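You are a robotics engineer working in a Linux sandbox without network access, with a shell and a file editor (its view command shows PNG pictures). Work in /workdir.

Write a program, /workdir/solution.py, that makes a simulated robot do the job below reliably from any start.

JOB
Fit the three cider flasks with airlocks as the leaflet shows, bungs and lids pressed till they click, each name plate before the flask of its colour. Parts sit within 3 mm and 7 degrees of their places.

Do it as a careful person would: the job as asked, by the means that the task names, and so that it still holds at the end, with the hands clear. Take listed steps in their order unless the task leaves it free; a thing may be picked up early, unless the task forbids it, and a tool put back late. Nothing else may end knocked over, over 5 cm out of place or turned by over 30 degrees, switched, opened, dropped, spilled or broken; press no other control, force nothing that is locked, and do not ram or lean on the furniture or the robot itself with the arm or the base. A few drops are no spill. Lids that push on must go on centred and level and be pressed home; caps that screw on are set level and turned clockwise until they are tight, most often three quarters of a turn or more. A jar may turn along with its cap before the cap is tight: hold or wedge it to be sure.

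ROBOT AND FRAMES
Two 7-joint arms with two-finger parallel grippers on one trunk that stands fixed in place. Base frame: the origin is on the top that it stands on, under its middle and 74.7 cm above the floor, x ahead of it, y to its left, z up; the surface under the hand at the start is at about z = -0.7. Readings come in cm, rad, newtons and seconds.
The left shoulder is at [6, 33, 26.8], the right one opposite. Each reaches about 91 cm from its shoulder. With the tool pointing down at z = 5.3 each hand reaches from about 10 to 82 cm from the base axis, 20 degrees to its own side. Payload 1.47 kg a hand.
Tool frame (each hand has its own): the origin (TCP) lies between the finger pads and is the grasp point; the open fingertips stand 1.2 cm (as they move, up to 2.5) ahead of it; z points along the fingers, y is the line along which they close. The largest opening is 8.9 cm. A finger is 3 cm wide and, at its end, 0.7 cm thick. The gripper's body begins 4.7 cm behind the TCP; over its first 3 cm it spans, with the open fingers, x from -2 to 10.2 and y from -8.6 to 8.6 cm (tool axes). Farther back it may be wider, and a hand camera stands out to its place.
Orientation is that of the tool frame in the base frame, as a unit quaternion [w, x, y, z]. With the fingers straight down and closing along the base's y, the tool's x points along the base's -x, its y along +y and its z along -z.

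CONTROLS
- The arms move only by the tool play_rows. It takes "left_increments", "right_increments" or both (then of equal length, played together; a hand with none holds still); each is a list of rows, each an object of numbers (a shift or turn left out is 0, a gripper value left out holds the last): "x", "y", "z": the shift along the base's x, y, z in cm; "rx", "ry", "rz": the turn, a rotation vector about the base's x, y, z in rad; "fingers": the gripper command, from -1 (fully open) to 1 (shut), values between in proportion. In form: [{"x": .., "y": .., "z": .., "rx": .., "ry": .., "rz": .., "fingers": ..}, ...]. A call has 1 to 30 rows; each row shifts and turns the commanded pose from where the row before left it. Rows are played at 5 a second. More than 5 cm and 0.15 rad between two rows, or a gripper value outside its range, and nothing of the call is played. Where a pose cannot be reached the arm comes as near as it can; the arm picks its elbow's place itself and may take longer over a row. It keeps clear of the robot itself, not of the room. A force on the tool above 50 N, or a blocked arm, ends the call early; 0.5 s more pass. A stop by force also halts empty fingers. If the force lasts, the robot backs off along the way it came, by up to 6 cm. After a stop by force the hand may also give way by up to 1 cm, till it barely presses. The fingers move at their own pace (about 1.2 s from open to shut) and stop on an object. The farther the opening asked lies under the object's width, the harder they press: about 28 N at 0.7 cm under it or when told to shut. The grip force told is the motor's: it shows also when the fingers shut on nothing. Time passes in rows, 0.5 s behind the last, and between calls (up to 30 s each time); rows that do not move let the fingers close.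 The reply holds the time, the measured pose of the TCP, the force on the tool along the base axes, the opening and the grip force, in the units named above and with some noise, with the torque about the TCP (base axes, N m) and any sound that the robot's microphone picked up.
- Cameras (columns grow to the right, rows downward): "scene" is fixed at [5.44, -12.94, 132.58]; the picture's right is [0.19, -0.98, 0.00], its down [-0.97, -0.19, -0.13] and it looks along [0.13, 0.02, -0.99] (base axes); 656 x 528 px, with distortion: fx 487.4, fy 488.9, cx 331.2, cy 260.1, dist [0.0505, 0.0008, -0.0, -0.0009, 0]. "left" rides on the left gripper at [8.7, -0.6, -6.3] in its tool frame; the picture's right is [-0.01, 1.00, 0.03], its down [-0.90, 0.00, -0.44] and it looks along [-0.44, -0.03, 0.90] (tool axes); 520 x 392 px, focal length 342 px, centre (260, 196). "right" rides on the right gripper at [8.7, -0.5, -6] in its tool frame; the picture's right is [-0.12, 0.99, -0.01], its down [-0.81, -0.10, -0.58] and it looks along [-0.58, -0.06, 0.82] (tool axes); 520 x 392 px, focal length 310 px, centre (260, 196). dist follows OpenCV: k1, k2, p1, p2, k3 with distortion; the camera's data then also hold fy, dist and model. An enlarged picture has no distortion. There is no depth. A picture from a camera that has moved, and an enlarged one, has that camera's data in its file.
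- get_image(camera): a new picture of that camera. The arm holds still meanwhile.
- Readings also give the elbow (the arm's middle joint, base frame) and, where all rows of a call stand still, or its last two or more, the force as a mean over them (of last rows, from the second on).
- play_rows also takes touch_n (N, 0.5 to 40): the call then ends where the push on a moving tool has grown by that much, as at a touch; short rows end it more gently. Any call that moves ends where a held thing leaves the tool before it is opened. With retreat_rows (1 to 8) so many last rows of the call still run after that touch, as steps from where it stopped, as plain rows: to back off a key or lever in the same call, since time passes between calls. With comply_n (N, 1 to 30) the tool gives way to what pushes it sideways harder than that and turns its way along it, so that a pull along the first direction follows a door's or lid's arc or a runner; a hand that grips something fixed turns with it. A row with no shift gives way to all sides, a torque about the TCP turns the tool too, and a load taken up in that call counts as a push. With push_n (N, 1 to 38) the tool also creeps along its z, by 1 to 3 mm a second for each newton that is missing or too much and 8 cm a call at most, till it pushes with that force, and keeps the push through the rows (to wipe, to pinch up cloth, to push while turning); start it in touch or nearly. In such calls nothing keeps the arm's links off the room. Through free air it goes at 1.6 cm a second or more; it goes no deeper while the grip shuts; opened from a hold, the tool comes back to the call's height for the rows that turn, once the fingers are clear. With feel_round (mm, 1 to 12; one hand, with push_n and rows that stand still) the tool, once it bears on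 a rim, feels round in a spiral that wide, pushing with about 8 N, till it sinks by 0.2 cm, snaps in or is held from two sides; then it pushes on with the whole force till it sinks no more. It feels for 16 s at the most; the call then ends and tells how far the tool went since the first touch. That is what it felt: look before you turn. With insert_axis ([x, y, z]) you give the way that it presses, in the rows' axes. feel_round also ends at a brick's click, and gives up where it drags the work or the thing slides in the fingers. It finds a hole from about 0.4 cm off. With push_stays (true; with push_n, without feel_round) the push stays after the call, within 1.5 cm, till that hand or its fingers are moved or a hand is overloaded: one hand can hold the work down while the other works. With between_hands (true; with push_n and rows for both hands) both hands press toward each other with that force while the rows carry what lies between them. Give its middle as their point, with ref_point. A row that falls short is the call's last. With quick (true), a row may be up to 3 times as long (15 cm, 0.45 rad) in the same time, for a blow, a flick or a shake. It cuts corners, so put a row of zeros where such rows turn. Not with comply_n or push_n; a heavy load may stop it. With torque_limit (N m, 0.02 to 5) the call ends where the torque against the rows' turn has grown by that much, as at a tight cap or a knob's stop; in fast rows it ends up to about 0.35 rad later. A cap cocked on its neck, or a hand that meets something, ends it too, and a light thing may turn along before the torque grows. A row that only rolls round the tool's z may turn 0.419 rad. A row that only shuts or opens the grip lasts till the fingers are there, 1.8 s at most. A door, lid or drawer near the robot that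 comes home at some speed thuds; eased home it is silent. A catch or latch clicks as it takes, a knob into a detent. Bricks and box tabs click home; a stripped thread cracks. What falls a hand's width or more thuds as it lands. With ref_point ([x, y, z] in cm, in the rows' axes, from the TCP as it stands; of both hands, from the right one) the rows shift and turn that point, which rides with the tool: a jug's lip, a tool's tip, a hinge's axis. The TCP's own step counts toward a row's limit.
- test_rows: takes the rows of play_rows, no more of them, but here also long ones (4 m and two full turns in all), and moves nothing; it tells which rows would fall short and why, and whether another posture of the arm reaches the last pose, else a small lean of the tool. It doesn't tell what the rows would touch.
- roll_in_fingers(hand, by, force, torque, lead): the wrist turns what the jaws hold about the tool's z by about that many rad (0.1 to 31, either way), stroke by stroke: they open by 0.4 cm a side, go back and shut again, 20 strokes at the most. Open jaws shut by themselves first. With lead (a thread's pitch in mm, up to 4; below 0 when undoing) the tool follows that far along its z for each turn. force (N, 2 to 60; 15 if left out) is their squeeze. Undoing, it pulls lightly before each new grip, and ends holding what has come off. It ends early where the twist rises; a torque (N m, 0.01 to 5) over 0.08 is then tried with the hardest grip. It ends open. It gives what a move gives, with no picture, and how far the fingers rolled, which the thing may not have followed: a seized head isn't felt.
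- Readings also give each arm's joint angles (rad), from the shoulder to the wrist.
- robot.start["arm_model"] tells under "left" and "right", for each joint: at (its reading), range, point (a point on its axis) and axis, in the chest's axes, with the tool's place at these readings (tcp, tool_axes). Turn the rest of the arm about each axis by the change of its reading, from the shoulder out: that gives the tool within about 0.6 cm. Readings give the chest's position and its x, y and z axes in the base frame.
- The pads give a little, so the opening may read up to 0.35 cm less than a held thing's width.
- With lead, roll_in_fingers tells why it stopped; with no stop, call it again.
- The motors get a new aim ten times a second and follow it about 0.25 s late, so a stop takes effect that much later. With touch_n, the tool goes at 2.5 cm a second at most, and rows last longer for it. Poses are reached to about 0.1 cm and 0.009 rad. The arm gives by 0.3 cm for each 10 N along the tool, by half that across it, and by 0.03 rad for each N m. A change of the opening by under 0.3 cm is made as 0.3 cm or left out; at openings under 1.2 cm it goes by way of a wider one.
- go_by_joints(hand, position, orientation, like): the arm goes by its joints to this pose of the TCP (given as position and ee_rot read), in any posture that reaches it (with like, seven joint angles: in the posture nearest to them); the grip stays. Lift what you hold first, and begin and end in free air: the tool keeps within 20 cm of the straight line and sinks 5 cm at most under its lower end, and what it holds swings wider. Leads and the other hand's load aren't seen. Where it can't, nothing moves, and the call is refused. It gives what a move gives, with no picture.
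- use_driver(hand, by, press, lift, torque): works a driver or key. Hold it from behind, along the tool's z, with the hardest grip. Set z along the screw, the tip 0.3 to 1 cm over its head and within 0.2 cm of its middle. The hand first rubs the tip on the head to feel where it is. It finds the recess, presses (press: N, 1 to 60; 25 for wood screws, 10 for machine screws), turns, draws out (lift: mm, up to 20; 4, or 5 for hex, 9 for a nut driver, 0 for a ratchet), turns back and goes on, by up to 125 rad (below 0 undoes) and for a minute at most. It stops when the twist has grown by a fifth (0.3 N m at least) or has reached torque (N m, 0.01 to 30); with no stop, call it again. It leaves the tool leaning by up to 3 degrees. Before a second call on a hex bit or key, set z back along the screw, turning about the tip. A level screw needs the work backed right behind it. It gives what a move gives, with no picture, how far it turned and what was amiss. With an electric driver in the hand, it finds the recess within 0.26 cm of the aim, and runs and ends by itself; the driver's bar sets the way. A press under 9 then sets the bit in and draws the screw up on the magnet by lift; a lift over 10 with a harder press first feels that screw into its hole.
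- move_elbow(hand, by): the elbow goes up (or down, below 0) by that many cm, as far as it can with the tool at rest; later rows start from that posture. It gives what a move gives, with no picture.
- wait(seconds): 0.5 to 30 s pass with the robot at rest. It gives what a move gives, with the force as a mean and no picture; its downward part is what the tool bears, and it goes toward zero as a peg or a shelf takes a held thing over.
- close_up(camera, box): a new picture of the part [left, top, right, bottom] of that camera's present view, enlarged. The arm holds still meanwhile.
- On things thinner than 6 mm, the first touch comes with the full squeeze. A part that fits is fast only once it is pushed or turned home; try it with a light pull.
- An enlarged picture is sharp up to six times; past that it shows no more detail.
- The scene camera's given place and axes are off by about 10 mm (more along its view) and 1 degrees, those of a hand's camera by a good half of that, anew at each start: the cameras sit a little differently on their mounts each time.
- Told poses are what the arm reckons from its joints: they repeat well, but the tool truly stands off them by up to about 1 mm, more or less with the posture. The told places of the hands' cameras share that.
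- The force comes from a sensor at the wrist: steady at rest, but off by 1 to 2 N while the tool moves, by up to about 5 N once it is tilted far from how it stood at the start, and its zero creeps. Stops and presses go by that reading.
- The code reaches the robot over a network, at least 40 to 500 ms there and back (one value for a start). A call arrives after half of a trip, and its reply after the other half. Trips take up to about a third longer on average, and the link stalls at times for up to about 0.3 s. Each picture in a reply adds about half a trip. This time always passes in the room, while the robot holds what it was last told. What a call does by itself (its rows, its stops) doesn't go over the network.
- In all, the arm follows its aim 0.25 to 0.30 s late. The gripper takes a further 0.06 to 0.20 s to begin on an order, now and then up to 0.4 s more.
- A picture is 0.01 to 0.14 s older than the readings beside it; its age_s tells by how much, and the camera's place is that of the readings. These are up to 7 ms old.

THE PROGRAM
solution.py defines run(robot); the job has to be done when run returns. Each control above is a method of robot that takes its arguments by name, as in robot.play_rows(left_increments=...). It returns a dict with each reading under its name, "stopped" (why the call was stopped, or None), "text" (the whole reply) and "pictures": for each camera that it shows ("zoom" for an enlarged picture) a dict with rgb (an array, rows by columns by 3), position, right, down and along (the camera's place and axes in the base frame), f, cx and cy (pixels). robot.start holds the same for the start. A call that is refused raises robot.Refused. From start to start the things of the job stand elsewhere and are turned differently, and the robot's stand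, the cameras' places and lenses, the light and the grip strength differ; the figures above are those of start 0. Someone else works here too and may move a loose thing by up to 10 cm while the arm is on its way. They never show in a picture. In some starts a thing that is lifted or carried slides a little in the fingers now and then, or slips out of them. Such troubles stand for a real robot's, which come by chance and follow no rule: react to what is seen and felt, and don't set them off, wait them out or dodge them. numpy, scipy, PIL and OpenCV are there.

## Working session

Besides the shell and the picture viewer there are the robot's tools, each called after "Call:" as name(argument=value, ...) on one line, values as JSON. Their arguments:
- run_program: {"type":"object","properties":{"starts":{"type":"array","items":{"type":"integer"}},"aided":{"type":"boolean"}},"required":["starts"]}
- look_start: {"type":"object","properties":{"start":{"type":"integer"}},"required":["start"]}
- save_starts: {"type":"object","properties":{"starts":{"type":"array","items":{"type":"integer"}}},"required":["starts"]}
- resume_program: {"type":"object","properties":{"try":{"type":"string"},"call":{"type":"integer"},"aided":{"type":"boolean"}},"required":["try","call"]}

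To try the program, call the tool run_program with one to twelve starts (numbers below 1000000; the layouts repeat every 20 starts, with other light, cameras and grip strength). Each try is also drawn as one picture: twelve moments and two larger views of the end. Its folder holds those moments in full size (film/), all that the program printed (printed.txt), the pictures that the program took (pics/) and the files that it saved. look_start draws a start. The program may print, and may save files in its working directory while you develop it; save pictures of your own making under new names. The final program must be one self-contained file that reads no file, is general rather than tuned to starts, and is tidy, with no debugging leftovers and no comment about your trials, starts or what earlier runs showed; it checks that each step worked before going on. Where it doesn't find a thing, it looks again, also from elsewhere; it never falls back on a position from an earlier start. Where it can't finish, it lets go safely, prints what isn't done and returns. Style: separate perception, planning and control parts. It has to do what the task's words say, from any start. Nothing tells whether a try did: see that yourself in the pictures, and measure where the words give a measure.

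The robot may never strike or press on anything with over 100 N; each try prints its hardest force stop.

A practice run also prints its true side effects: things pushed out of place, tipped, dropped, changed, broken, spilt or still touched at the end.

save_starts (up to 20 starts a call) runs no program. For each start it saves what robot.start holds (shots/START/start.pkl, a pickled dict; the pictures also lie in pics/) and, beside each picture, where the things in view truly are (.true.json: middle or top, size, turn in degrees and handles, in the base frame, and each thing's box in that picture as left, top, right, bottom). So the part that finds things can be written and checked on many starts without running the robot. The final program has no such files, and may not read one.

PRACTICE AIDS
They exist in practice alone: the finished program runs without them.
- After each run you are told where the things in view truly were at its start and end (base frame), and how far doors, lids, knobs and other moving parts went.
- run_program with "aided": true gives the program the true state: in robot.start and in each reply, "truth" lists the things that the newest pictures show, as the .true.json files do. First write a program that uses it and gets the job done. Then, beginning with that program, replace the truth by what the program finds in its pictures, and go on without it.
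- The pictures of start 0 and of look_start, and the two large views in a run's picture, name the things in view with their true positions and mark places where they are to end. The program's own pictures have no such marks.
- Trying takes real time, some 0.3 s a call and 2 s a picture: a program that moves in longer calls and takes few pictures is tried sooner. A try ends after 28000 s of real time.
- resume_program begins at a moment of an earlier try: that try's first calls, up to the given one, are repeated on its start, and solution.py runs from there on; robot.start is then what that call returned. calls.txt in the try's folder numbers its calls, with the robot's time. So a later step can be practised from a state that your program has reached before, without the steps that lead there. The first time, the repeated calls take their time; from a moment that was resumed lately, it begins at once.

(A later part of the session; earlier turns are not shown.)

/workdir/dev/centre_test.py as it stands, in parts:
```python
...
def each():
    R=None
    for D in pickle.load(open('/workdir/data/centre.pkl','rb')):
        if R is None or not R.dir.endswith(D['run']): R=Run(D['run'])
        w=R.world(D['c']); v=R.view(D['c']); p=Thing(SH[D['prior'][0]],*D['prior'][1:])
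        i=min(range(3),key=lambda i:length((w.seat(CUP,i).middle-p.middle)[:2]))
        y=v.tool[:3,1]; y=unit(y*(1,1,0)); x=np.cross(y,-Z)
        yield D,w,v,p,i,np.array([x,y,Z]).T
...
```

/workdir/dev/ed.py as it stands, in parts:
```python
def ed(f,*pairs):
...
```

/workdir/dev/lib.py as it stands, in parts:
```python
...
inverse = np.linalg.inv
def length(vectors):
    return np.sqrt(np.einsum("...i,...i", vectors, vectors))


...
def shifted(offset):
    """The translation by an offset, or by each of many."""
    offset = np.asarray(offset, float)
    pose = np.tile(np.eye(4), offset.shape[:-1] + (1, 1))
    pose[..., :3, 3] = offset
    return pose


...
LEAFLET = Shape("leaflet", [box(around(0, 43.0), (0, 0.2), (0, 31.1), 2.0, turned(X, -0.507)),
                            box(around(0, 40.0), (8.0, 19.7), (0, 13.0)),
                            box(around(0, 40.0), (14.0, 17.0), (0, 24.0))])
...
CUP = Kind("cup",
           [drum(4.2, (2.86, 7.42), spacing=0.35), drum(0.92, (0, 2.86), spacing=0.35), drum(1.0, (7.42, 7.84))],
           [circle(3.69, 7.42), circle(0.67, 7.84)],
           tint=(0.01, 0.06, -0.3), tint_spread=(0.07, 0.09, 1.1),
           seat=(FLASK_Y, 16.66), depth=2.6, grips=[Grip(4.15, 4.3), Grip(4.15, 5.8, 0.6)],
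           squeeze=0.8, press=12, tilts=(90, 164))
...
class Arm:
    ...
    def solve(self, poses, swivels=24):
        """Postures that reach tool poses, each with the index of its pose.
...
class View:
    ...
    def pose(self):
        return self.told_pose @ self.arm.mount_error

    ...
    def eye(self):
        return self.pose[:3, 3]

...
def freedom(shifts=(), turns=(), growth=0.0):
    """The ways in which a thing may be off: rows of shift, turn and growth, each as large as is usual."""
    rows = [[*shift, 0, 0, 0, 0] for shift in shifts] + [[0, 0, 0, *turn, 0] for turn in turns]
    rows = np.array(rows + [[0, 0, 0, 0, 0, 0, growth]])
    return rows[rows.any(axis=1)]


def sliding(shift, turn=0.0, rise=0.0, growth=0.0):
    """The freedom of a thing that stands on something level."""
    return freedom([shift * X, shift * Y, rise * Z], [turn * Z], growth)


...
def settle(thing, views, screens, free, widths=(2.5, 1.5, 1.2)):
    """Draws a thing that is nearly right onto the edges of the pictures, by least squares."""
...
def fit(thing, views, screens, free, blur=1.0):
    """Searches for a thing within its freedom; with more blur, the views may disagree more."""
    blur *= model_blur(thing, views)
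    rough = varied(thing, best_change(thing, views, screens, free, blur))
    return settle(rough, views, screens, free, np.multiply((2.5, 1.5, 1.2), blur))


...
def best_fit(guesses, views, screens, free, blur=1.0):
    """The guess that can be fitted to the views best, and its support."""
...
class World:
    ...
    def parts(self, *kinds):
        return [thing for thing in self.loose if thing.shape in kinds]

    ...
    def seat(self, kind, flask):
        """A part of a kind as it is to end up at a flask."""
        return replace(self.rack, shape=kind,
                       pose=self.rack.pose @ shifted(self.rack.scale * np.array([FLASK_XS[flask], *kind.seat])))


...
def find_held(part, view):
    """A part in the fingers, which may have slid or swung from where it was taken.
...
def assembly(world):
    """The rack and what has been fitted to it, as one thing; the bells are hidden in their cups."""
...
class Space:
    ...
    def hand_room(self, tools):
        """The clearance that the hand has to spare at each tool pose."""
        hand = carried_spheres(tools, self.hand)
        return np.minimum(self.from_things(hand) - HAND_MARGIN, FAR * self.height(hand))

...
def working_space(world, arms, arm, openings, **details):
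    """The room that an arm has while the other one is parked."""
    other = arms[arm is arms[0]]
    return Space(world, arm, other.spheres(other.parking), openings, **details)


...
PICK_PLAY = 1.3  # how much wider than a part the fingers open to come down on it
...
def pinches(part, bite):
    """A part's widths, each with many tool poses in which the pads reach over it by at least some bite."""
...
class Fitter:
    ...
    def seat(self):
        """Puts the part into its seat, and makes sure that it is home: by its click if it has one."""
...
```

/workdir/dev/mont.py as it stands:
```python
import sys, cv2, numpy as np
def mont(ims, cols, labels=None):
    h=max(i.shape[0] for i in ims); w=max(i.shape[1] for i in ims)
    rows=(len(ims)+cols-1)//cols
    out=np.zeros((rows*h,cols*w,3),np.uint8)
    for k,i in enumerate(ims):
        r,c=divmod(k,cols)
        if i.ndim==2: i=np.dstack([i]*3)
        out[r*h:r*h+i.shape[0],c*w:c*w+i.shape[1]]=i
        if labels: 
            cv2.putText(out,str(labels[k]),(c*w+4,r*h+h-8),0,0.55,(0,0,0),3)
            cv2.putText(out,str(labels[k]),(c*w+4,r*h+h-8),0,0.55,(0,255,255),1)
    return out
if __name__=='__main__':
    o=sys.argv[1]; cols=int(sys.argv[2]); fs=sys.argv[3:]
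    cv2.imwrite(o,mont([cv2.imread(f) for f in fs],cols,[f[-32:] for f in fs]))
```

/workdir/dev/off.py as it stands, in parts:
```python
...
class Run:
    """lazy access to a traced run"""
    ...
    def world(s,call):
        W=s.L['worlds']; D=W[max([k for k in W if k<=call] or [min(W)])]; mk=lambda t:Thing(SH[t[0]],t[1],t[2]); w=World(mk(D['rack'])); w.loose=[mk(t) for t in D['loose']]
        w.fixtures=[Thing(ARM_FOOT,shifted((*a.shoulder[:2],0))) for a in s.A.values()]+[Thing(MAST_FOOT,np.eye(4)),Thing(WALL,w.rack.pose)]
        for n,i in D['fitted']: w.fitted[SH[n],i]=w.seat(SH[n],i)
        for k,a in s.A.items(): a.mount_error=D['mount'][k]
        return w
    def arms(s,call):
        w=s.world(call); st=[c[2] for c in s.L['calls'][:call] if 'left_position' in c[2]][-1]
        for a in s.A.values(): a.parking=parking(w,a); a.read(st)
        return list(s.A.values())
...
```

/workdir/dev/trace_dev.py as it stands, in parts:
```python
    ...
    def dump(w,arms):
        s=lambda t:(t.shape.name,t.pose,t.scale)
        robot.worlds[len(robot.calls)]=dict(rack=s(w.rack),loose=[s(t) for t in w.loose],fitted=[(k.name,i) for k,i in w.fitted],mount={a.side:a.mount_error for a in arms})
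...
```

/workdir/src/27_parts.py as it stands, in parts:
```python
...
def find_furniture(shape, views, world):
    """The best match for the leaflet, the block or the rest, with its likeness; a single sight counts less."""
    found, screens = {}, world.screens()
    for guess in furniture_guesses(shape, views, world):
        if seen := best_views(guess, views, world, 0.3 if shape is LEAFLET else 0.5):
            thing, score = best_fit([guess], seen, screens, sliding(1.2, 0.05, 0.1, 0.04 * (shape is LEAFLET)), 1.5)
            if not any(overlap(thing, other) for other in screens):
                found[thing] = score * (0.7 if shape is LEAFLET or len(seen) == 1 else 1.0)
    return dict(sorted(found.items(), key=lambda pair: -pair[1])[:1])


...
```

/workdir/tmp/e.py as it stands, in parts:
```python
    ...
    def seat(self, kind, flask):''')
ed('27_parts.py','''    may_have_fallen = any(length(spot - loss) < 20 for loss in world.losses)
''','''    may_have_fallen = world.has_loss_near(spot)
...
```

View /workdir/tmp/a.jpg

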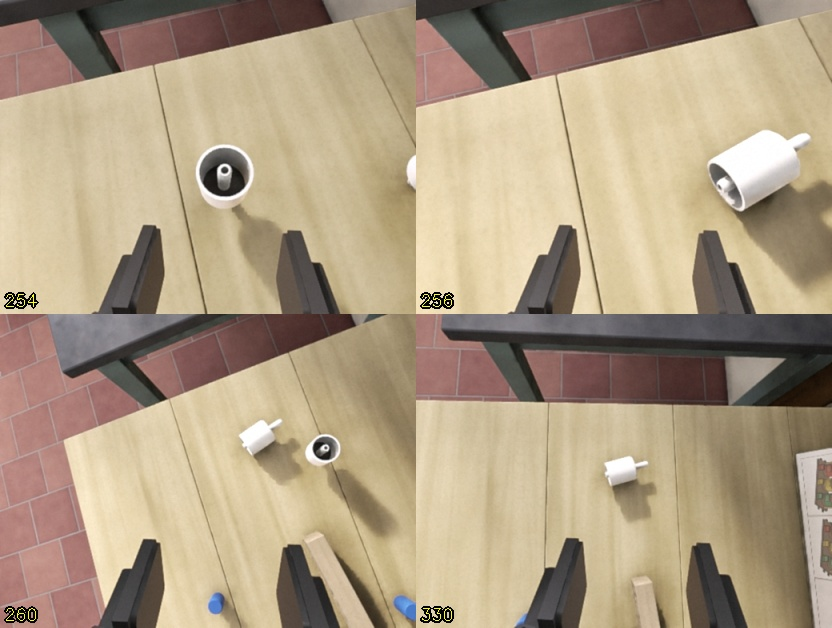

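```bash
cd /workdir/dev; cat > t1.py <<'E'
from off import *
R=Run('042_start121')
w=R.world(332); arms=R.arms(332); part=w.parts(CUP)[0]; arm=arms[0]
print(part.middle,part.pose[:3,2],length(part.middle-arm.shoulder), length(part.corners-arm.shoulder).min())
for bite in (.9,.3):
  for width,tools in pinches(part,bite):
    sp=working_space(w,arms,arm,(width,width+PICK_PLAY),ignore=[part])
    ok=sp.hand_room(tools)>0
    P,i=arm.solve(tools[ok],swivels=16)
    print(bite,width,len(tools),ok.sum(),len(set(i)),length(tools[:,:3,3]-arm.shoulder).min())
    if len(P): print(P[:5])
E
python t1.py
```

```text
[93.68 56.91  1.17] [-0.73  0.68  0.  ] 94.42748558507637 91.13787820045768
0.9 3.8805915383196035 122 84 0 92.04806280017227
0.9 7.24377087152995 38 30 0 93.62790440496896
0.3 3.8805915383196035 728 536 0 91.29446494939808
0.3 7.24377087152995 172 128 0 92.79644458177401
```

```bash
cd /workdir/dev; cat centre_cases.py centre_test.py liddrop.py; for r in ../runs/0{28,33,39,41,42}_*; do echo $r $(grep " calibrate " $r/printed.txt | awk '{print $(NF-1), $NF}' | tr '\n' ' ') $(grep -m1 "sink 6" $r/printed.txt | cut -c1-32); done
```

```text
"""collects the looks at held lids and bells over their cups, with the truth"""
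from off import *
from held_test import cases
out=[]
for d in sorted(glob.glob('/workdir/runs/02[2-58]_*')+glob.glob('/workdir/runs/0[3-9]*')+glob.glob('/workdir/runs/029*')):
    run=d.split('/')[-1]
    try: R=Run(run)
    except Exception: continue
    if R.L['calls'][0][0]=='old' or not R.L['log'][0]['truth']: continue
    C=R.L['calls']
    for c,w,v,p,t,slide in cases(run):
        if p.shape not in (LID,BELL) or p.middle[2]<20: continue
        a=v.arm; offs=[]; cups=[]
        for j in range(c-3,c+1):
            r=C[j][2]
            if not isinstance(r,dict) or 'left_position' not in r or j<c-1 and 0: continue
            T=r.get('truth') or []; a.read(r)
            tt=[x for x in T if NAMES.get(x['name']) is p.shape and length(x['centre']-a.tool[:3,3])<4.5]
            if tt: offs.append(carried(inverse(a.tool),tt[0]['centre']))
        offs.append(carried(inverse(v.tool),t))
        for j in range(c-1,min(c+6,len(C))):
            r=C[j][2]
            if isinstance(r,dict): cups+=[x['centre'] for x in r.get('truth') or [] if x['name']=='airlock cup' and length((x['centre']-p.middle)[:2])<2]
        if not cups: continue
        out.append(dict(run=run,c=c,prior=(p.shape.name,p.pose,p.scale),held=carried(v.tool,np.mean(offs,0)),cup=np.mean(cups,0),slide=slide))
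pickle.dump(out,open('/workdir/data/centre.pkl','wb')); print(len(out))
from off import *
def each():
    R=None
    for D in pickle.load(open('/workdir/data/centre.pkl','rb')):
        if R is None or not R.dir.endswith(D['run']): R=Run(D['run'])
        w=R.world(D['c']); v=R.view(D['c']); p=Thing(SH[D['prior'][0]],*D['prior'][1:])
        i=min(range(3),key=lambda i:length((w.seat(CUP,i).middle-p.middle)[:2]))
        y=v.tool[:3,1]; y=unit(y*(1,1,0)); x=np.cross(y,-Z)
        yield D,w,v,p,i,np.array([x,y,Z]).T
def report(f):
    E={LID:[],BELL:[]}
    for D,w,v,p,i,A in each():
        held,cup=f(w,v,p,i); eh=(held.middle-D['held'])@A; ec=(cup.middle-D['cup'])@A; E[p.shape].append(np.r_[eh,ec,eh-ec])
        print(D['run'][-3:],D['c'],p.shape.name[:3],v.arm.side[0],'tilt%3d'%np.degrees(np.arccos(-v.tool[2,2].clip(-1,1))),'held',eh,'cup',ec,'diff',eh-ec,'*'*int(length((eh-ec)[:2])/.05))
    for k,e in E.items(): e=np.array(e); print(k.name,'mean',e.mean(0).round(3),'\n    sd',e.std(0).round(3),'rms',np.sqrt((e[:,6:8]**2).sum(1).mean()).round(3))
def now(w,v,p,i):
    held=find_held(p,v); cup=w.seat(CUP,i); return held,replace(cup,pose=rack_offset(v,w,held)@cup.pose)
if __name__=='__main__': np.set_printoptions(precision=3,formatter={'float':lambda x:'%+.2f'%x}); report(now)
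"""true shift of the bell when a lid is let go and pressed, in the tool's level axes"""
from off import *
np.set_printoptions(formatter={'float':lambda x:'%+.2f'%x})
for run in sys.argv[1:]:
  for d in sorted(glob.glob(f'/workdir/runs/{run}*')):
    try: L=pickle.load(open(d+'/log.pkl','rb'))
    except Exception: continue
    C=L['calls']
    for i,(n,k,r) in enumerate(C):
        if n!='play_rows' or not isinstance(r,dict) or not isinstance(C[i-1][2],dict): continue
        h='left' if 'left_increments' in k else 'right'
        if 'fingers' not in k[h+'_increments'][0]: continue
        p=np.array(r[h+'_position'])
        def tr(j): return {t['name'].split()[-1]:t for t in C[j][2].get('truth') or [] if length((t['centre']-p)[:2])<3 and t['centre'][2]>12}
        a,b=tr(i-1),tr(i)
        if 'lid' not in a or 'cup' not in a or C[i-1][2][h+'_gripper_force']<5: continue
        w,x,y,z=r[h+'_ee_rot']; M=Rotation.from_quat([x,y,z,w]).as_matrix(); yy=unit(M[:,1]*(1,1,0)); xx=np.cross(yy,-Z); A=np.array([xx,yy,Z]).T
        j0=max(j for j in range(i) if C[j][0]=='get_image')+1
        rel=np.mean([np.subtract(tr(j)['lid']['centre'],C[j][2][h+'_position']) for j in range(j0,i)],0)
        S=lambda u,v:(np.subtract(u['centre'],v['centre'])@A)[:2]
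        e=tr(min(i+5,len(C)-1)); s=L['worlds'][max(L['worlds'])]['rack'][2]
        print(d[-3:],i+1,h[0],'s%.2f'%s,'t%+3d'%np.degrees(np.arcsin(M[:,2]@xx)),'w%.2f'%(C[i-1][2][h+'_gripper_width']/s),'lid',((rel+C[i-1][2][h+'_position']-a['cup']['centre'])@A)[:2],a['lid']['tilt'],'fall %.1f'%(a['lid']['centre'][2]-b['lid']['centre'][2]),
              *(['bell',S(a['bell'],a['cup']),'shift',S(b['bell'],a['bell']),b['bell']['tilt'],'end',S(e['bell'],e['cup'])] if 'bell' in a and 'bell' in e else []))
../runs/028_start108 0.952 0.66 0.960 0.69 0.956 0.69 34 116 sink 6.0 -> 0.13 side
../runs/028_start109 1.102 0.69 1.082 0.72 1.075 0.71 34 109 sink 6.0 -> 0.17 side
../runs/028_start111 1.018 0.67 1.008 0.68 1.006 0.68 78 380 sink 6.0 -> 0.06 side
../runs/028_start113 1.066 0.72 1.050 0.74 1.047 0.73 32 87 sink 6.0 -> 0.10 side
../runs/033_start114 1.019 0.68 1.006 0.70 1.001 0.70 38 125 sink 6.0 -> 0.12 side
../runs/033_start117 0.980 0.74 0.978 0.74 0.974 0.74 27 80 sink 6.0 -> 0.16 side
../runs/033_start118 0.950 0.63 0.969 0.65 0.964 0.65 32 104 sink 6.0 -> 0.14 side
../runs/033_start119 1.007 0.69 1.003 0.70 1.007 0.69 35 114 sink 6.0 -> -0.20 side
../runs/039_start120 1.072 0.67 1.069 0.71 1.066 0.71 32 96 sink 6.0 -> 0.14 side
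../runs/039_start122 0.986 0.63 0.984 0.65 0.979 0.65 31 85 sink 6.0 -> 0.13 side
../runs/039_start128 0.992 0.63 0.967 0.65 0.965 0.66 36 115 sink 6.0 -> 0.05 side
../runs/041_start125 1.054 0.59 1.037 0.64 1.031 0.63 36 110 sink 6.0 -> 0.20 side
../runs/042_start121 0.917 0.62 0.929 0.63 0.924 0.61 58 250 sink 6.0 -> 0.28 side
../runs/042_start129 1.100 0.59 1.084 0.67 1.077 0.67 47 269 sink 6.0 -> 0.15 side
../runs/042_start132 0.984 0.68 0.947 0.69 0.945 0.68 77 215 sink 6.0 -> 0.11 side
../runs/042_start136 1.010 0.61 1.007 0.63 1.001 0.62 0.997 0.61 34 100 sink 6.0 -> 0.20 side
```

```bash
cd /workdir/dev; python - <<'E'
from ed import ed
ed('27_parts.py','''            thing, score = best_fit([guess], seen, screens, sliding(1.2, 0.05, 0.1, 0.04 * (shape is LEAFLET)), 1.5)
''','''            thing, score = best_fit([guess], seen, screens, sliding(1.2, 0.05, growth=0.04 * (shape is LEAFLET)), 1.5)
''')
E
cd ..; python dev/build.py dev/x_dev.py; cd dev; time python centre_cases.py; time python centre_test.py
```

```text
2466 lines
139
102 371 bel r tilt 14 held [-0.07 -0.05 +0.09] cup [-0.06 +0.02 +0.05] diff [-0.01 -0.07 +0.04] *
102 395 bel r tilt  0 held [-0.07 +0.01 +0.12] cup [-0.01 -0.04 +0.05] diff [-0.07 +0.05 +0.07] *
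102 419 bel r tilt 15 held [-0.07 -0.04 +0.05] cup [-0.00 -0.01 +0.05] diff [-0.07 -0.03 -0.01] *
102 443 lid r tilt 15 held [-0.03 -0.00 +0.09] cup [-0.00 -0.03 +0.05] diff [-0.02 +0.03 +0.03] 
102 467 lid r tilt  0 held [-0.08 +0.01 +0.06] cup [-0.04 -0.01 +0.05] diff [-0.04 +0.02 +0.00] 
102 494 lid r tilt 14 held [-0.04 +0.02 +0.05] cup [-0.05 -0.09 +0.04] diff [+0.01 +0.11 +0.01] **
103 499 bel r tilt 15 held [-0.09 +0.02 +0.06] cup [-0.06 +0.04 +0.06] diff [-0.03 -0.02 -0.00] 
103 523 bel r tilt  0 held [-0.08 -0.01 +0.05] cup [-0.10 -0.05 +0.06] diff [+0.02 +0.04 -0.01] 
103 547 bel r tilt  0 held [-0.05 -0.00 +0.07] cup [-0.14 +0.01 +0.06] diff [+0.09 -0.01 +0.01] *
103 573 lid l tilt 15 held [-0.05 +0.01 +0.06] cup [-0.09 +0.06 +0.06] diff [+0.03 -0.05 -0.00] *
103 596 lid l tilt  0 held [-0.08 +0.04 +0.09] cup [-0.08 +0.03 +0.06] diff [-0.00 +0.02 +0.03] 
103 623 lid r tilt 15 held [-0.10 +0.02 +0.05] cup [-0.09 +0.01 +0.06] diff [-0.02 +0.00 -0.01] 
115 511 bel r tilt  0 held [-0.06 +0.02 -0.04] cup [-0.06 +0.04 +0.07] diff [+0.00 -0.02 -0.11] 
115 535 bel r tilt  0 held [-0.08 +0.03 -0.08] cup [-0.12 +0.01 +0.07] diff [+0.04 +0.02 -0.14] 
115 559 bel r tilt  0 held [-0.08 +0.00 -0.04] cup [-0.07 -0.04 +0.07] diff [-0.01 +0.05 -0.10] 
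115 583 lid r tilt 14 held [+0.02 -0.03 -0.08] cup [+0.05 -0.06 +0.07] diff [-0.03 +0.03 -0.15] 
115 606 lid r tilt 14 held [+0.00 -0.04 -0.06] cup [+0.08 -0.04 +0.07] diff [-0.08 +0.00 -0.13] *
115 630 lid r tilt  0 held [+0.07 -0.03 -0.05] cup [+0.06 -0.06 +0.07] diff [+0.01 +0.03 -0.12] 
101 292 bel l tilt  0 held [-0.10 -0.01 +0.03] cup [-0.12 +0.02 +0.03] diff [+0.02 -0.03 -0.00] 
101 316 bel l tilt  0 held [-0.06 -0.00 +0.02] cup [-0.09 +0.04 +0.03] diff [+0.03 -0.05 -0.01] *
101 357 bel l tilt 15 held [-0.07 -0.07 -0.01] cup [+0.01 -0.03 +0.03] diff [-0.08 -0.04 -0.04] *
101 381 lid l tilt 15 held [-0.05 -0.09 -0.01] cup [-0.06 -0.09 +0.03] diff [+0.02 -0.00 -0.04] 
101 404 lid l tilt  0 held [-0.06 -0.03 -0.02] cup [-0.09 -0.06 +0.03] diff [+0.02 +0.03 -0.05] 
101 427 lid l tilt  0 held [-0.03 -0.04 +0.05] cup [-0.06 -0.03 +0.03] diff [+0.03 -0.01 +0.02] 
110 329 bel l tilt 29 held [-0.05 -0.05 -0.01] cup [-0.00 +0.02 -0.01] diff [-0.05 -0.08 -0.01] *
110 354 bel l tilt  0 held [-0.12 -0.03 -0.05] cup [-0.07 +0.00 -0.01] diff [-0.05 -0.03 -0.05] *
110 379 bel l tilt 14 held [-0.07 -0.07 +0.01] cup [-0.08 -0.07 -0.01] diff [+0.01 -0.01 +0.02] 
110 406 lid r tilt  0 held [-0.00 +0.04 -0.03] cup [-0.01 +0.02 -0.01] diff [+0.00 +0.02 -0.02] 
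110 431 lid l tilt  0 held [-0.07 -0.01 -0.05] cup [-0.03 +0.01 -0.01] diff [-0.04 -0.02 -0.04] 
110 473 lid l tilt 14 held [-0.12 -0.08 -0.09] cup [-0.07 -0.08 -0.01] diff [-0.04 -0.01 -0.09] 
112 529 bel r tilt  0 held [-0.06 -0.01 -0.01] cup [-0.02 -0.06 +0.06] diff [-0.04 +0.04 -0.07] *
112 553 bel r tilt  0 held [-0.09 -0.00 +0.00] cup [-0.11 -0.06 +0.06] diff [+0.02 +0.06 -0.06] *
112 577 lid r tilt  0 held [-0.09 -0.01 -0.03] cup [-0.07 -0.05 +0.04] diff [-0.02 +0.04 -0.06] 
104 307 bel r tilt  0 held [-0.05 +0.01 -0.11] cup [-0.08 +0.05 -0.07] diff [+0.04 -0.04 -0.04] *
104 331 bel r tilt  0 held [-0.07 +0.06 -0.16] cup [-0.03 -0.01 -0.07] diff [-0.05 +0.07 -0.09] *
104 360 bel r tilt  0 held [-0.05 -0.00 -0.12] cup [+0.01 -0.04 -0.07] diff [-0.06 +0.04 -0.05] *
104 384 lid r tilt  0 held [-0.02 +0.01 -0.14] cup [+0.02 +0.05 -0.07] diff [-0.04 -0.05 -0.07] *
104 407 lid r tilt 14 held [-0.06 +0.05 -0.10] cup [-0.02 +0.05 -0.07] diff [-0.04 +0.00 -0.04] 
104 430 lid r tilt  0 held [-0.05 +0.03 -0.18] cup [+0.01 +0.01 -0.07] diff [-0.06 +0.02 -0.11] *
106 285 bel r tilt  0 held [-0.03 +0.02 +0.12] cup [-0.04 -0.01 +0.00] diff [+0.01 +0.03 +0.12] 
106 309 bel r tilt 14 held [-0.16 +0.03 +0.00] cup [-0.10 +0.03 +0.00] diff [-0.06 -0.00 -0.00] *
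106 333 lid r tilt  0 held [-0.06 +0.01 +0.10] cup [-0.08 +0.06 +0.00] diff [+0.02 -0.05 +0.10] *
106 356 lid r tilt  0 held [-0.07 +0.04 +0.06] cup [-0.08 +0.02 +0.00] diff [+0.02 +0.02 +0.06] 
107 305 bel r tilt  0 held [-0.06 +0.06 -0.02] cup [+0.02 +0.03 +0.00] diff [-0.07 +0.03 -0.02] *
107 329 bel r tilt 14 held [-0.10 -0.03 +0.02] cup [-0.13 -0.02 +0.00] diff [+0.03 -0.01 +0.02] 
107 353 bel r tilt  0 held [-0.07 -0.02 +0.00] cup [-0.15 -0.03 +0.00] diff [+0.07 +0.01 +0.00] *
107 377 lid r tilt  0 held [-0.04 -0.03 -0.02] cup [-0.02 -0.06 +0.00] diff [-0.02 +0.02 -0.02] 
107 400 lid r tilt  0 held [-0.03 -0.03 -0.02] cup [-0.03 -0.03 +0.00] diff [-0.01 -0.01 -0.03] 
107 423 lid r tilt  0 held [-0.04 -0.04 -0.02] cup [-0.06 -0.03 +0.00] diff [+0.02 -0.01 -0.02] 
108 417 bel r tilt 14 held [-0.20 +0.07 -0.10] cup [-0.15 +0.04 -0.05] diff [-0.05 +0.03 -0.05] *
108 441 bel r tilt  0 held [-0.15 +0.10 -0.08] cup [-0.15 +0.12 -0.05] diff [+0.01 -0.02 -0.03] 
108 465 bel r tilt  0 held [-0.15 +0.10 -0.11] cup [-0.17 +0.08 -0.05] diff [+0.02 +0.02 -0.06] 
108 489 lid r tilt  0 held [-0.15 +0.03 -0.11] cup [-0.04 +0.08 -0.05] diff [-0.11 -0.05 -0.06] **
108 512 lid r tilt  0 held [-0.08 +0.07 -0.05] cup [-0.12 +0.07 -0.05] diff [+0.04 -0.00 +0.00] 
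108 537 lid r tilt  0 held [-0.14 +0.08 -0.13] cup [-0.04 +0.10 -0.05] diff [-0.10 -0.02 -0.08] **
109 283 bel r tilt  0 held [-0.10 -0.03 -0.11] cup [-0.08 -0.07 +0.05] diff [-0.02 +0.04 -0.15] 
109 309 bel l tilt  0 held [-0.15 -0.00 +0.14] cup [-0.20 -0.03 +0.05] diff [+0.05 +0.03 +0.09] *
109 335 bel r tilt  0 held [-0.08 -0.06 -0.07] cup [-0.04 -0.04 +0.05] diff [-0.04 -0.03 -0.11] 
109 359 lid r tilt  0 held [-0.01 -0.07 -0.13] cup [-0.05 -0.10 +0.02] diff [+0.04 +0.02 -0.14] 
109 382 lid r tilt  0 held [-0.08 -0.06 -0.12] cup [-0.08 -0.10 +0.02] diff [+0.00 +0.04 -0.13] 
109 405 lid r tilt  0 held [-0.04 -0.05 -0.12] cup [-0.01 +0.00 +0.03] diff [-0.03 -0.05 -0.15] *
111 389 bel l tilt 45 held [-0.00 -0.00 +0.08] cup [-0.05 +0.05 +0.03] diff [+0.05 -0.05 +0.05] *
111 415 bel r tilt 14 held [-0.06 -0.02 -0.02] cup [-0.08 -0.07 +0.03] diff [+0.02 +0.05 -0.05] *
111 439 bel r tilt 15 held [-0.11 -0.05 -0.11] cup [-0.08 -0.04 +0.03] diff [-0.02 -0.01 -0.13] 
111 463 lid r tilt  0 held [-0.07 -0.01 +0.01] cup [-0.11 +0.02 +0.01] diff [+0.04 -0.03 -0.01] 
111 486 lid r tilt  0 held [-0.11 -0.00 -0.04] cup [-0.11 +0.03 +0.03] diff [-0.00 -0.03 -0.07] 
111 511 lid l tilt 15 held [-0.10 -0.01 -0.03] cup [-0.13 +0.00 +0.03] diff [+0.03 -0.01 -0.06] 
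113 338 bel l tilt  0 held [+0.01 -0.01 -0.06] cup [-0.05 +0.01 -0.05] diff [+0.06 -0.02 -0.01] *
113 362 bel l tilt  0 held [-0.02 -0.00 -0.08] cup [-0.10 +0.03 -0.05] diff [+0.08 -0.03 -0.03] *
113 386 bel l tilt  0 held [-0.03 -0.01 -0.08] cup [-0.03 -0.01 -0.05] diff [-0.01 -0.00 -0.03] 
113 427 lid l tilt  0 held [-0.01 +0.00 -0.09] cup [+0.05 -0.06 -0.05] diff [-0.07 +0.07 -0.04] *
113 450 lid l tilt  0 held [-0.01 -0.01 -0.12] cup [+0.07 -0.08 -0.05] diff [-0.08 +0.08 -0.07] **
113 475 lid l tilt  0 held [+0.02 +0.01 -0.10] cup [+0.00 -0.06 -0.05] diff [+0.02 +0.07 -0.05] *
114 459 lid r tilt  0 held [-0.01 -0.05 -0.08] cup [-0.05 -0.02 -0.06] diff [+0.04 -0.03 -0.02] 
117 344 bel l tilt  0 held [-0.04 -0.04 -0.16] cup [-0.00 -0.04 -0.02] diff [-0.04 +0.00 -0.14] 
117 370 bel r tilt  0 held [-0.04 +0.08 -0.04] cup [-0.02 +0.13 -0.02] diff [-0.02 -0.05 -0.02] *
117 394 bel r tilt  0 held [-0.01 +0.06 -0.01] cup [+0.04 +0.10 -0.02] diff [-0.06 -0.04 +0.01] *
117 418 lid r tilt  0 held [-0.02 +0.09 -0.03] cup [+0.02 +0.05 -0.02] diff [-0.04 +0.03 -0.01] *
117 445 lid r tilt  0 held [+0.01 +0.04 +0.01] cup [-0.01 +0.10 -0.02] diff [+0.03 -0.06 +0.03] *
117 472 lid r tilt 14 held [-0.03 +0.06 -0.04] cup [+0.04 +0.07 -0.02] diff [-0.07 -0.01 -0.02] *
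118 302 bel r tilt  0 held [-0.18 -0.00 -0.04] cup [-0.19 -0.01 +0.01] diff [+0.01 +0.00 -0.05] 
118 326 bel r tilt  0 held [-0.16 +0.00 -0.03] cup [-0.19 -0.05 +0.01] diff [+0.03 +0.05 -0.04] *
118 350 bel r tilt  0 held [-0.17 +0.02 -0.03] cup [-0.13 -0.04 +0.01] diff [-0.05 +0.06 -0.03] *
118 374 lid r tilt 14 held [-0.12 -0.01 -0.05] cup [-0.12 -0.04 +0.01] diff [-0.00 +0.03 -0.06] 
118 399 lid r tilt  0 held [-0.16 -0.02 -0.01] cup [-0.13 -0.07 +0.01] diff [-0.03 +0.05 -0.02] *
118 424 lid r tilt  0 held [-0.13 -0.02 +0.02] cup [-0.15 -0.02 +0.01] diff [+0.03 -0.01 +0.01] 
119 363 bel l tilt 14 held [-0.04 +0.12 -0.01] cup [-0.07 +0.14 +0.01] diff [+0.02 -0.02 -0.02] 
119 387 bel l tilt 14 held [-0.03 +0.08 +0.03] cup [-0.01 +0.18 +0.01] diff [-0.03 -0.10 +0.02] *
119 413 bel r tilt 15 held [-0.24 -0.19 +0.04] cup [-0.20 -0.14 +0.01] diff [-0.04 -0.05 +0.03] *
119 437 bel r tilt 15 held [-0.12 -0.19 -0.02] cup [-0.05 -0.26 +0.01] diff [-0.07 +0.07 -0.03] *
119 463 lid l tilt 14 held [-0.02 +0.13 +0.05] cup [-0.04 +0.13 +0.01] diff [+0.02 -0.00 +0.04] 
119 490 lid r tilt  0 held [-0.16 -0.16 -0.01] cup [-0.17 -0.16 +0.01] diff [+0.01 -0.00 -0.02] 
119 516 lid r tilt  0 held [-0.17 -0.19 -0.01] cup [-0.17 -0.16 +0.01] diff [+0.00 -0.03 -0.02] 
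120 340 bel r tilt  0 held [-0.10 -0.02 -0.01] cup [-0.03 +0.04 -0.00] diff [-0.07 -0.06 -0.01] *
120 365 bel r tilt  0 held [-0.11 -0.00 +0.02] cup [-0.04 -0.02 -0.00] diff [-0.07 +0.02 +0.02] *
120 396 bel r tilt  0 held [-0.06 -0.01 +0.06] cup [+0.01 +0.04 -0.00] diff [-0.07 -0.05 +0.06] *
120 419 lid r tilt  0 held [-0.10 -0.01 +0.01] cup [-0.01 +0.02 -0.00] diff [-0.09 -0.03 +0.01] *
120 451 lid r tilt  0 held [-0.07 -0.02 +0.00] cup [-0.10 -0.03 -0.00] diff [+0.02 +0.01 +0.00] 
120 481 lid r tilt  0 held [-0.07 +0.01 +0.03] cup [+0.02 +0.09 -0.00] diff [-0.09 -0.08 +0.03] **
122 364 bel r tilt 15 held [-0.02 +0.03 -0.11] cup [+0.04 +0.07 -0.01] diff [-0.06 -0.04 -0.10] *
122 388 bel r tilt  0 held [-0.08 +0.02 -0.10] cup [-0.08 +0.06 -0.01] diff [-0.00 -0.04 -0.09] 
122 433 bel r tilt 14 held [-0.16 +0.03 -0.12] cup [-0.04 +0.01 -0.01] diff [-0.11 +0.02 -0.11] **
122 461 lid l tilt 15 held [+0.02 +0.10 -0.13] cup [-0.02 +0.09 -0.01] diff [+0.04 +0.01 -0.12] 
122 501 lid r tilt  0 held [-0.04 +0.10 -0.14] cup [+0.02 +0.02 -0.01] diff [-0.06 +0.08 -0.13] **
122 534 lid r tilt 15 held [-0.02 +0.06 -0.21] cup [+0.03 +0.02 -0.01] diff [-0.04 +0.04 -0.20] *
128 328 bel l tilt 15 held [-0.13 -0.01 +0.23] cup [-0.09 -0.07 +0.11] diff [-0.04 +0.05 +0.12] *
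128 360 bel r tilt  0 held [-0.03 +0.14 +0.31] cup [-0.08 +0.16 +0.11] diff [+0.05 -0.02 +0.21] 
128 384 bel r tilt  0 held [-0.09 +0.11 +0.33] cup [-0.10 +0.12 +0.11] diff [+0.01 -0.01 +0.22] 
128 407 lid r tilt 15 held [+0.04 +0.12 +0.29] cup [+0.03 +0.14 +0.11] diff [+0.01 -0.02 +0.18] 
128 443 lid l tilt  0 held [-0.05 +0.03 +0.28] cup [+0.00 +0.01 +0.11] diff [-0.05 +0.02 +0.17] *
128 473 lid l tilt  0 held [-0.00 +0.00 +0.34] cup [-0.01 -0.00 +0.11] diff [+0.00 +0.01 +0.23] 
125 300 bel r tilt 15 held [-0.20 +0.01 +0.01] cup [-0.18 -0.01 +0.10] diff [-0.03 +0.03 -0.09] 
125 323 bel r tilt 15 held [-0.20 +0.02 -0.00] cup [-0.20 -0.04 +0.10] diff [+0.00 +0.06 -0.10] *
125 362 bel r tilt 15 held [-0.18 +0.01 +0.02] cup [-0.17 +0.04 +0.10] diff [-0.01 -0.03 -0.08] 
125 440 lid r tilt 14 held [-0.18 -0.00 +0.00] cup [-0.17 -0.00 +0.10] diff [-0.01 -0.00 -0.09] 
125 476 lid l tilt  0 held [-0.04 +0.12 -0.05] cup [-0.12 +0.12 +0.10] diff [+0.07 -0.00 -0.15] *
125 508 lid r tilt 15 held [-0.18 -0.01 -0.03] cup [-0.16 +0.03 +0.10] diff [-0.02 -0.05 -0.13] *
121 352 bel l tilt  0 held [+0.13 -0.33 -0.11] cup [+0.18 -0.25 +0.05] diff [-0.05 -0.08 -0.16] *
121 387 bel l tilt  0 held [+0.10 -0.34 -0.16] cup [+0.17 -0.27 +0.05] diff [-0.07 -0.07 -0.21] *
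121 416 lid l tilt  0 held [+0.16 -0.31 -0.13] cup [+0.21 -0.27 +0.05] diff [-0.05 -0.04 -0.18] *
121 445 lid l tilt  0 held [+0.17 -0.32 -0.15] cup [+0.21 -0.31 +0.05] diff [-0.04 -0.02 -0.20] 
129 391 bel r tilt  0 held [-0.15 -0.04 -0.16] cup [-0.03 -0.03 +0.06] diff [-0.12 -0.01 -0.21] **
129 422 bel l tilt  0 held [-0.11 -0.03 +0.06] cup [-0.11 -0.09 +0.06] diff [+0.01 +0.06 -0.00] *
129 452 bel r tilt  0 held [-0.08 -0.06 -0.09] cup [-0.01 -0.09 +0.06] diff [-0.06 +0.03 -0.15] *
129 476 lid r tilt  0 held [-0.07 -0.03 -0.08] cup [-0.04 -0.04 +0.06] diff [-0.02 +0.01 -0.14] 
129 514 lid r tilt  0 held [-0.06 -0.05 -0.05] cup [+0.02 -0.07 +0.06] diff [-0.08 +0.02 -0.11] *
129 549 lid r tilt  0 held [-0.05 -0.06 -0.05] cup [+0.00 -0.10 +0.06] diff [-0.05 +0.05 -0.11] *
132 454 bel r tilt  0 held [+0.04 +0.19 -0.12] cup [+0.07 +0.18 +0.00] diff [-0.04 +0.01 -0.12] 
132 477 bel r tilt  0 held [+0.02 +0.18 -0.11] cup [+0.05 +0.15 +0.00] diff [-0.03 +0.03 -0.11] 
132 508 bel r tilt  0 held [+0.05 +0.14 -0.12] cup [-0.03 +0.17 -0.20] diff [+0.08 -0.03 +0.08] *
132 609 lid l tilt 15 held [+0.03 -0.01 -0.14] cup [+0.01 -0.01 +0.00] diff [+0.03 +0.00 -0.14] 
132 644 lid r tilt  0 held [+0.06 +0.16 -0.10] cup [+0.09 +0.17 +0.00] diff [-0.03 -0.01 -0.10] 
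132 679 lid r tilt  0 held [+0.06 +0.19 -0.09] cup [-0.03 +0.14 -0.20] diff [+0.09 +0.05 +0.11] **
136 446 bel r tilt 14 held [-0.02 -0.11 -0.15] cup [+0.06 -0.13 +0.06] diff [-0.08 +0.02 -0.21] *
136 480 bel l tilt  0 held [+0.06 -0.01 -0.04] cup [+0.05 -0.02 +0.06] diff [+0.00 +0.01 -0.11] 
136 536 bel r tilt 15 held [+0.04 -0.11 -0.08] cup [+0.10 -0.10 +0.06] diff [-0.05 -0.02 -0.14] *
136 573 lid r tilt 15 held [+0.03 -0.12 -0.09] cup [+0.09 -0.12 +0.06] diff [-0.06 -0.00 -0.16] *
136 605 lid l tilt 15 held [+0.00 -0.10 -0.04] cup [+0.06 -0.05 +0.06] diff [-0.05 -0.04 -0.10] *
136 638 lid r tilt 14 held [+0.05 -0.10 -0.11] cup [+0.06 -0.05 +0.06] diff [-0.01 -0.04 -0.17] 
lid mean [-0.04 -0.01 -0.03 -0.03 -0.01 +0.01 -0.01 +0.00 -0.05] 
    sd [+0.07 +0.09 +0.10 +0.08 +0.09 +0.05 +0.04 +0.04 +0.09] rms 0.057
bell mean [-0.07 -0.01 -0.02 -0.06 -0.00 +0.02 -0.02 -0.00 -0.04] 
    sd [+0.07 +0.09 +0.10 +0.08 +0.09 +0.05 +0.05 +0.04 +0.09] rms 0.064
real	0m4.439s
user	0m3.591s
sys	0m0.959s

real	0m11.480s
user	0m11.378s
sys	0m0.259s
```

```bash
cd /workdir/dev; cat > t2.py <<'E'
from off import *
from centre_test import each
np.set_printoptions(precision=3,formatter={'float':lambda x:'%+.3f'%x})
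res={}
rows=[]
for D,w,v,p,i,A in each():
    held=find_held(p,v); cup0=w.seat(CUP,i)
    c1=fit(cup0,[v],[held],sliding(.2))
    alts={'now':c1}
    alts['free']=settle(c1,[v],[held],freedom(.3*np.eye(3)),(2.5,1.5,1.2,1.0))
    alts['free2']=fit(cup0,[v],[held],sliding(.2,rise=.15))
    alts['fine']=settle(c1,[v],[held],sliding(.3),(2.5,1.5,1.2,1.0))
    asm=assembly(w); off=fit(asm,[v],[held],freedom(0.2*np.eye(3),0.004*np.eye(3))).pose@inverse(asm.pose)
    alts['asm']=fit(replace(cup0,pose=off@cup0.pose),[v],[held],sliding(.2))
    dz=np.clip((held.middle-p.middle)[2],-.3,.3)
    alts['heldz']=fit(replace(cup0,pose=shifted(dz*Z)@cup0.pose),[v],[held],sliding(.2))
    eh=(held.middle-D['held'])@A
    for k,c in alts.items(): res.setdefault(k,[]).append(eh-(c.middle-D['cup'])@A)
    rows.append((D['run'],D['c'],p.shape.name,v.arm.side))
pickle.dump((res,rows),open('/workdir/tmp/res.pkl','wb'))
isl=np.array([r[2]=='lid' for r in rows])
for k,e in res.items():
    e=np.array(e)
    for n,m in(('lid',isl),('bell',~isl)):
        print(k,n,'mean',e[m].mean(0),'sd',e[m].std(0),'rms %.3f'%np.sqrt((e[m,:2]**2).sum(1).mean()),'slope',np.polyfit(e[m,2],e[m,0],1))
E
python t2.py
```

```text
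now lid mean [-0.015 +0.004 -0.046] sd [+0.042 +0.036 +0.086] rms 0.057 slope [+0.127 -0.009]
now bell mean [-0.016 -0.003 -0.037] sd [+0.047 +0.041 +0.085] rms 0.064 slope [+0.204 -0.009]
free lid mean [-0.039 +0.004 -0.111] sd [+0.057 +0.037 +0.091] rms 0.078 slope [+0.317 -0.004]
free bell mean [-0.049 -0.003 -0.127] sd [+0.056 +0.041 +0.077] rms 0.085 slope [+0.432 +0.006]
free2 lid mean [-0.036 +0.004 -0.104] sd [+0.057 +0.037 +0.088] rms 0.077 slope [+0.350 +0.000]
free2 bell mean [-0.048 -0.003 -0.127] sd [+0.056 +0.041 +0.077] rms 0.085 slope [+0.429 +0.006]
fine lid mean [-0.015 +0.004 -0.046] sd [+0.042 +0.036 +0.086] rms 0.057 slope [+0.115 -0.010]
fine bell mean [-0.017 -0.003 -0.037] sd [+0.047 +0.041 +0.085] rms 0.064 slope [+0.202 -0.010]
asm lid mean [-0.002 +0.003 -0.012] sd [+0.046 +0.037 +0.076] rms 0.059 slope [+0.174 +0.000]
asm bell mean [-0.013 -0.003 -0.023] sd [+0.051 +0.042 +0.069] rms 0.067 slope [+0.287 -0.006]
heldz lid mean [+0.009 +0.003 +0.018] sd [+0.061 +0.036 +0.098] rms 0.071 slope [+0.385 +0.002]
heldz bell mean [+0.002 -0.003 +0.000] sd [+0.053 +0.041 +0.054] rms 0.067 slope [+0.512 +0.002]
```

```bash
cd /workdir/dev; python liddrop.py 039 041 042; grep -h " centre " ../runs/0{39,41,42}_*/printed.txt | head -50 | awk '{printf "%s %s %s %s %s| ", $1,$4,$5,$6,$7} NR%6==0{print ""}'
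```

```text
120 427 r s1.07 t +0 w4.43 lid [+0.11 +0.02] 0 fall 0.8 bell [+0.08 +0.12] shift [+0.00 +0.00] 0 end [-0.03 +0.20]
120 457 r s1.07 t +0 w4.10 lid [+0.01 +0.01] 1 fall 0.9 bell [+0.13 -0.05] shift [+0.00 +0.00] 0 end [+0.18 +0.09]
120 495 r s1.07 t +0 w4.10 lid [+0.13 +0.07] 1 fall 0.7 bell [+0.09 -0.03] shift [+0.13 +0.06] 0 end [+0.22 +0.03]
122 473 l s0.98 t+15 w4.25 lid [-0.04 +0.03] 0 fall 0.9 bell [+0.00 +0.00] shift [+0.00 +0.00] 0 end [+0.00 +0.00]
122 509 r s0.98 t +0 w4.41 lid [+0.07 -0.04] 0 fall 0.9 bell [-0.08 -0.06] shift [+0.00 +0.00] 0 end [-0.08 -0.06]
122 541 r s0.98 t+13 w3.92 lid [+0.02 +0.01] 2 fall 1.0 bell [-0.16 -0.16] shift [+0.09 +0.03] 0 end [-0.09 -0.03]
128 416 r s0.97 t-14 w4.17 lid [-0.01 +0.01] 0 fall 0.6 bell [+0.19 +0.11] shift [-0.06 -0.08] 0 end [+0.06 +0.08]
128 449 l s0.97 t +0 w4.10 lid [+0.09 -0.03] 0 fall 0.6 bell [+0.00 +0.00] shift [+0.00 +0.00] 0 end [+0.00 +0.00]
128 479 l s0.97 t +0 w4.27 lid [-0.00 +0.01] 0 fall 0.5 bell [+0.00 +0.00] shift [+0.00 +0.00] 0 end [-0.08 -0.07]
125 450 r s1.03 t-14 w4.04 lid [+0.08 -0.06] 0 fall 0.9 bell [+0.10 +0.01] shift [+0.00 +0.00] 0 end [+0.10 +0.01]
125 482 l s1.03 t +0 w4.07 lid [-0.01 +0.00] 0 fall 1.0 bell [-0.14 +0.02] shift [+0.00 +0.00] 0 end [+0.00 +0.00]
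125 511 r s1.03 t-15 w4.23 lid [+0.04 +0.05] 0 fall 0.9 bell [+0.00 +0.00] shift [-0.08 +0.06] 0 end [-0.08 +0.06]
121 421 l s0.92 t +0 w4.32 lid [+0.20 +0.02] 0 fall 1.0 bell [+0.14 -0.04] shift [+0.00 +0.00] 0 end [+0.14 -0.04]
121 456 l s0.92 t +0 w4.25 lid [+0.16 +0.04] 0 fall 0.9 bell [+0.09 +0.05] shift [+0.22 +0.01] 4 end [+0.34 +0.20]
129 490 r s1.08 t +0 w4.48 lid [+0.10 +0.01] 0 fall 0.9 bell [+0.09 +0.03] shift [+0.00 +0.00] 0 end [+0.19 +0.07]
129 525 r s1.08 t +0 w4.38 lid [+0.14 +0.02] 0 fall 0.9 bell [+0.06 +0.08] shift [+0.08 -0.06] 0 end [+0.06 +0.08]
129 555 r s1.08 t +0 w4.16 lid [+0.11 -0.01] 0 fall 0.9 bell [+0.20 +0.02] shift [+0.00 +0.00] 0 end [+0.19 +0.12]
132 617 l s0.94 t+15 w3.98 lid [+0.02 +0.00] 1 fall 0.9 bell [+0.05 -0.09] shift [+0.09 +0.05] 0 end [+0.09 +0.05]
132 655 r s0.94 t +0 w4.40 lid [+0.01 +0.06] 0 fall 0.8 bell [+0.00 +0.00] shift [+0.00 +0.00] 0 end [-0.07 +0.07]
132 688 r s0.94 t +0 w4.36 lid [-0.11 -0.07] 0 fall 0.7 bell [+0.00 +0.00] shift [+0.00 +0.00] 0 end [+0.00 +0.00]
136 579 r s1.00 t-14 w4.03 lid [+0.10 -0.02] 0 fall 0.9 bell [+0.10 -0.02] shift [+0.10 -0.02] 0 end [+0.29 -0.06]
136 612 l s1.00 t+15 w4.22 lid [+0.11 +0.04] 0 fall 0.8 bell [+0.13 -0.06] shift [+0.09 +0.03] 0 end [+0.22 -0.03]
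136 647 r s1.00 t-14 w4.22 lid [+0.08 +0.04] 0 fall 0.8 bell [-0.14 -0.01] shift [+0.00 +0.00] 0 end [-0.14 -0.01]
344 [-0.02 0.02 0.09] | 374 [ 0.01 -0.05 -0.05]| 398 [ 0.01 -0.02 0.09]| 426 [-0.01 -0.03 -0.01] | 456 [-0.02 -0.02 0.09] | 494 [ 0.02 -0.05 -0.06]| 
367 [0.02 0. 0.08] | 395 [0.03 0.02 0.02] | 438 [-0.02 0.01 0.02] | 472 [ 0.01 0.03 -0.01]| 508 [-0.01 -0.03 -0.01] | 540 [-0. 0.03 0.07] | 
336 [-0.03 0.02 0.01] | 363 [ 0.02 -0. 0.04]| 386 [-0.01 0.01 0.04] | 415 [-0.01 -0.04 -0.02] | 448 [-0. 0.02 -0.01] | 478 [ 0.02 0. -0.| 
302 [ 0. 0. -0.01]| 328 [-0.02 0.01 -0.07] | 374 [ 0.03 -0.03 -0.01]| 418 [-0.03 -0. 0.09] | 449 [0. 0.03 0.01] | 481 [ 0. -0.02 0.01]| 
510 [0.01 0.02 0.01] | 366 [ 0.03 0. -0.07]| 395 [-0.04 -0.01 0.06] | 420 [ 0.01 -0.02 0.06]| 455 [-0.02 -0.02 0.02] | 399 [-0.03 0.02 0.05] | 
429 [0. 0.01 0.04] | 455 [ 0.01 -0.02 0.09]| 489 [ 0.03 -0.01 -0.03]| 524 [ 0.02 -0.04 -0.01]| 554 [-0.01 -0.03 0.01] | 456 [ 0.01 0.02 -0.06]| 
487 [ 0.02 0.04 -0.02]| 515 [ 0.01 -0.04 -0.01]| 616 [-0. -0.01 0.04] | 654 [-0. -0.03 -0.05] | 687 [0.01 0.03 0.01] | 457 [ 0.03 -0.03 -0.02]| 
496 [ 0.03 -0.06 0.07]| 551 [-0.02 -0.05 0.01] | 578 [ 0.01 -0.01 -0.| 611 [ 0.02 -0.02 -0.| 646 [ 0. 0. -0.04]| 
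```

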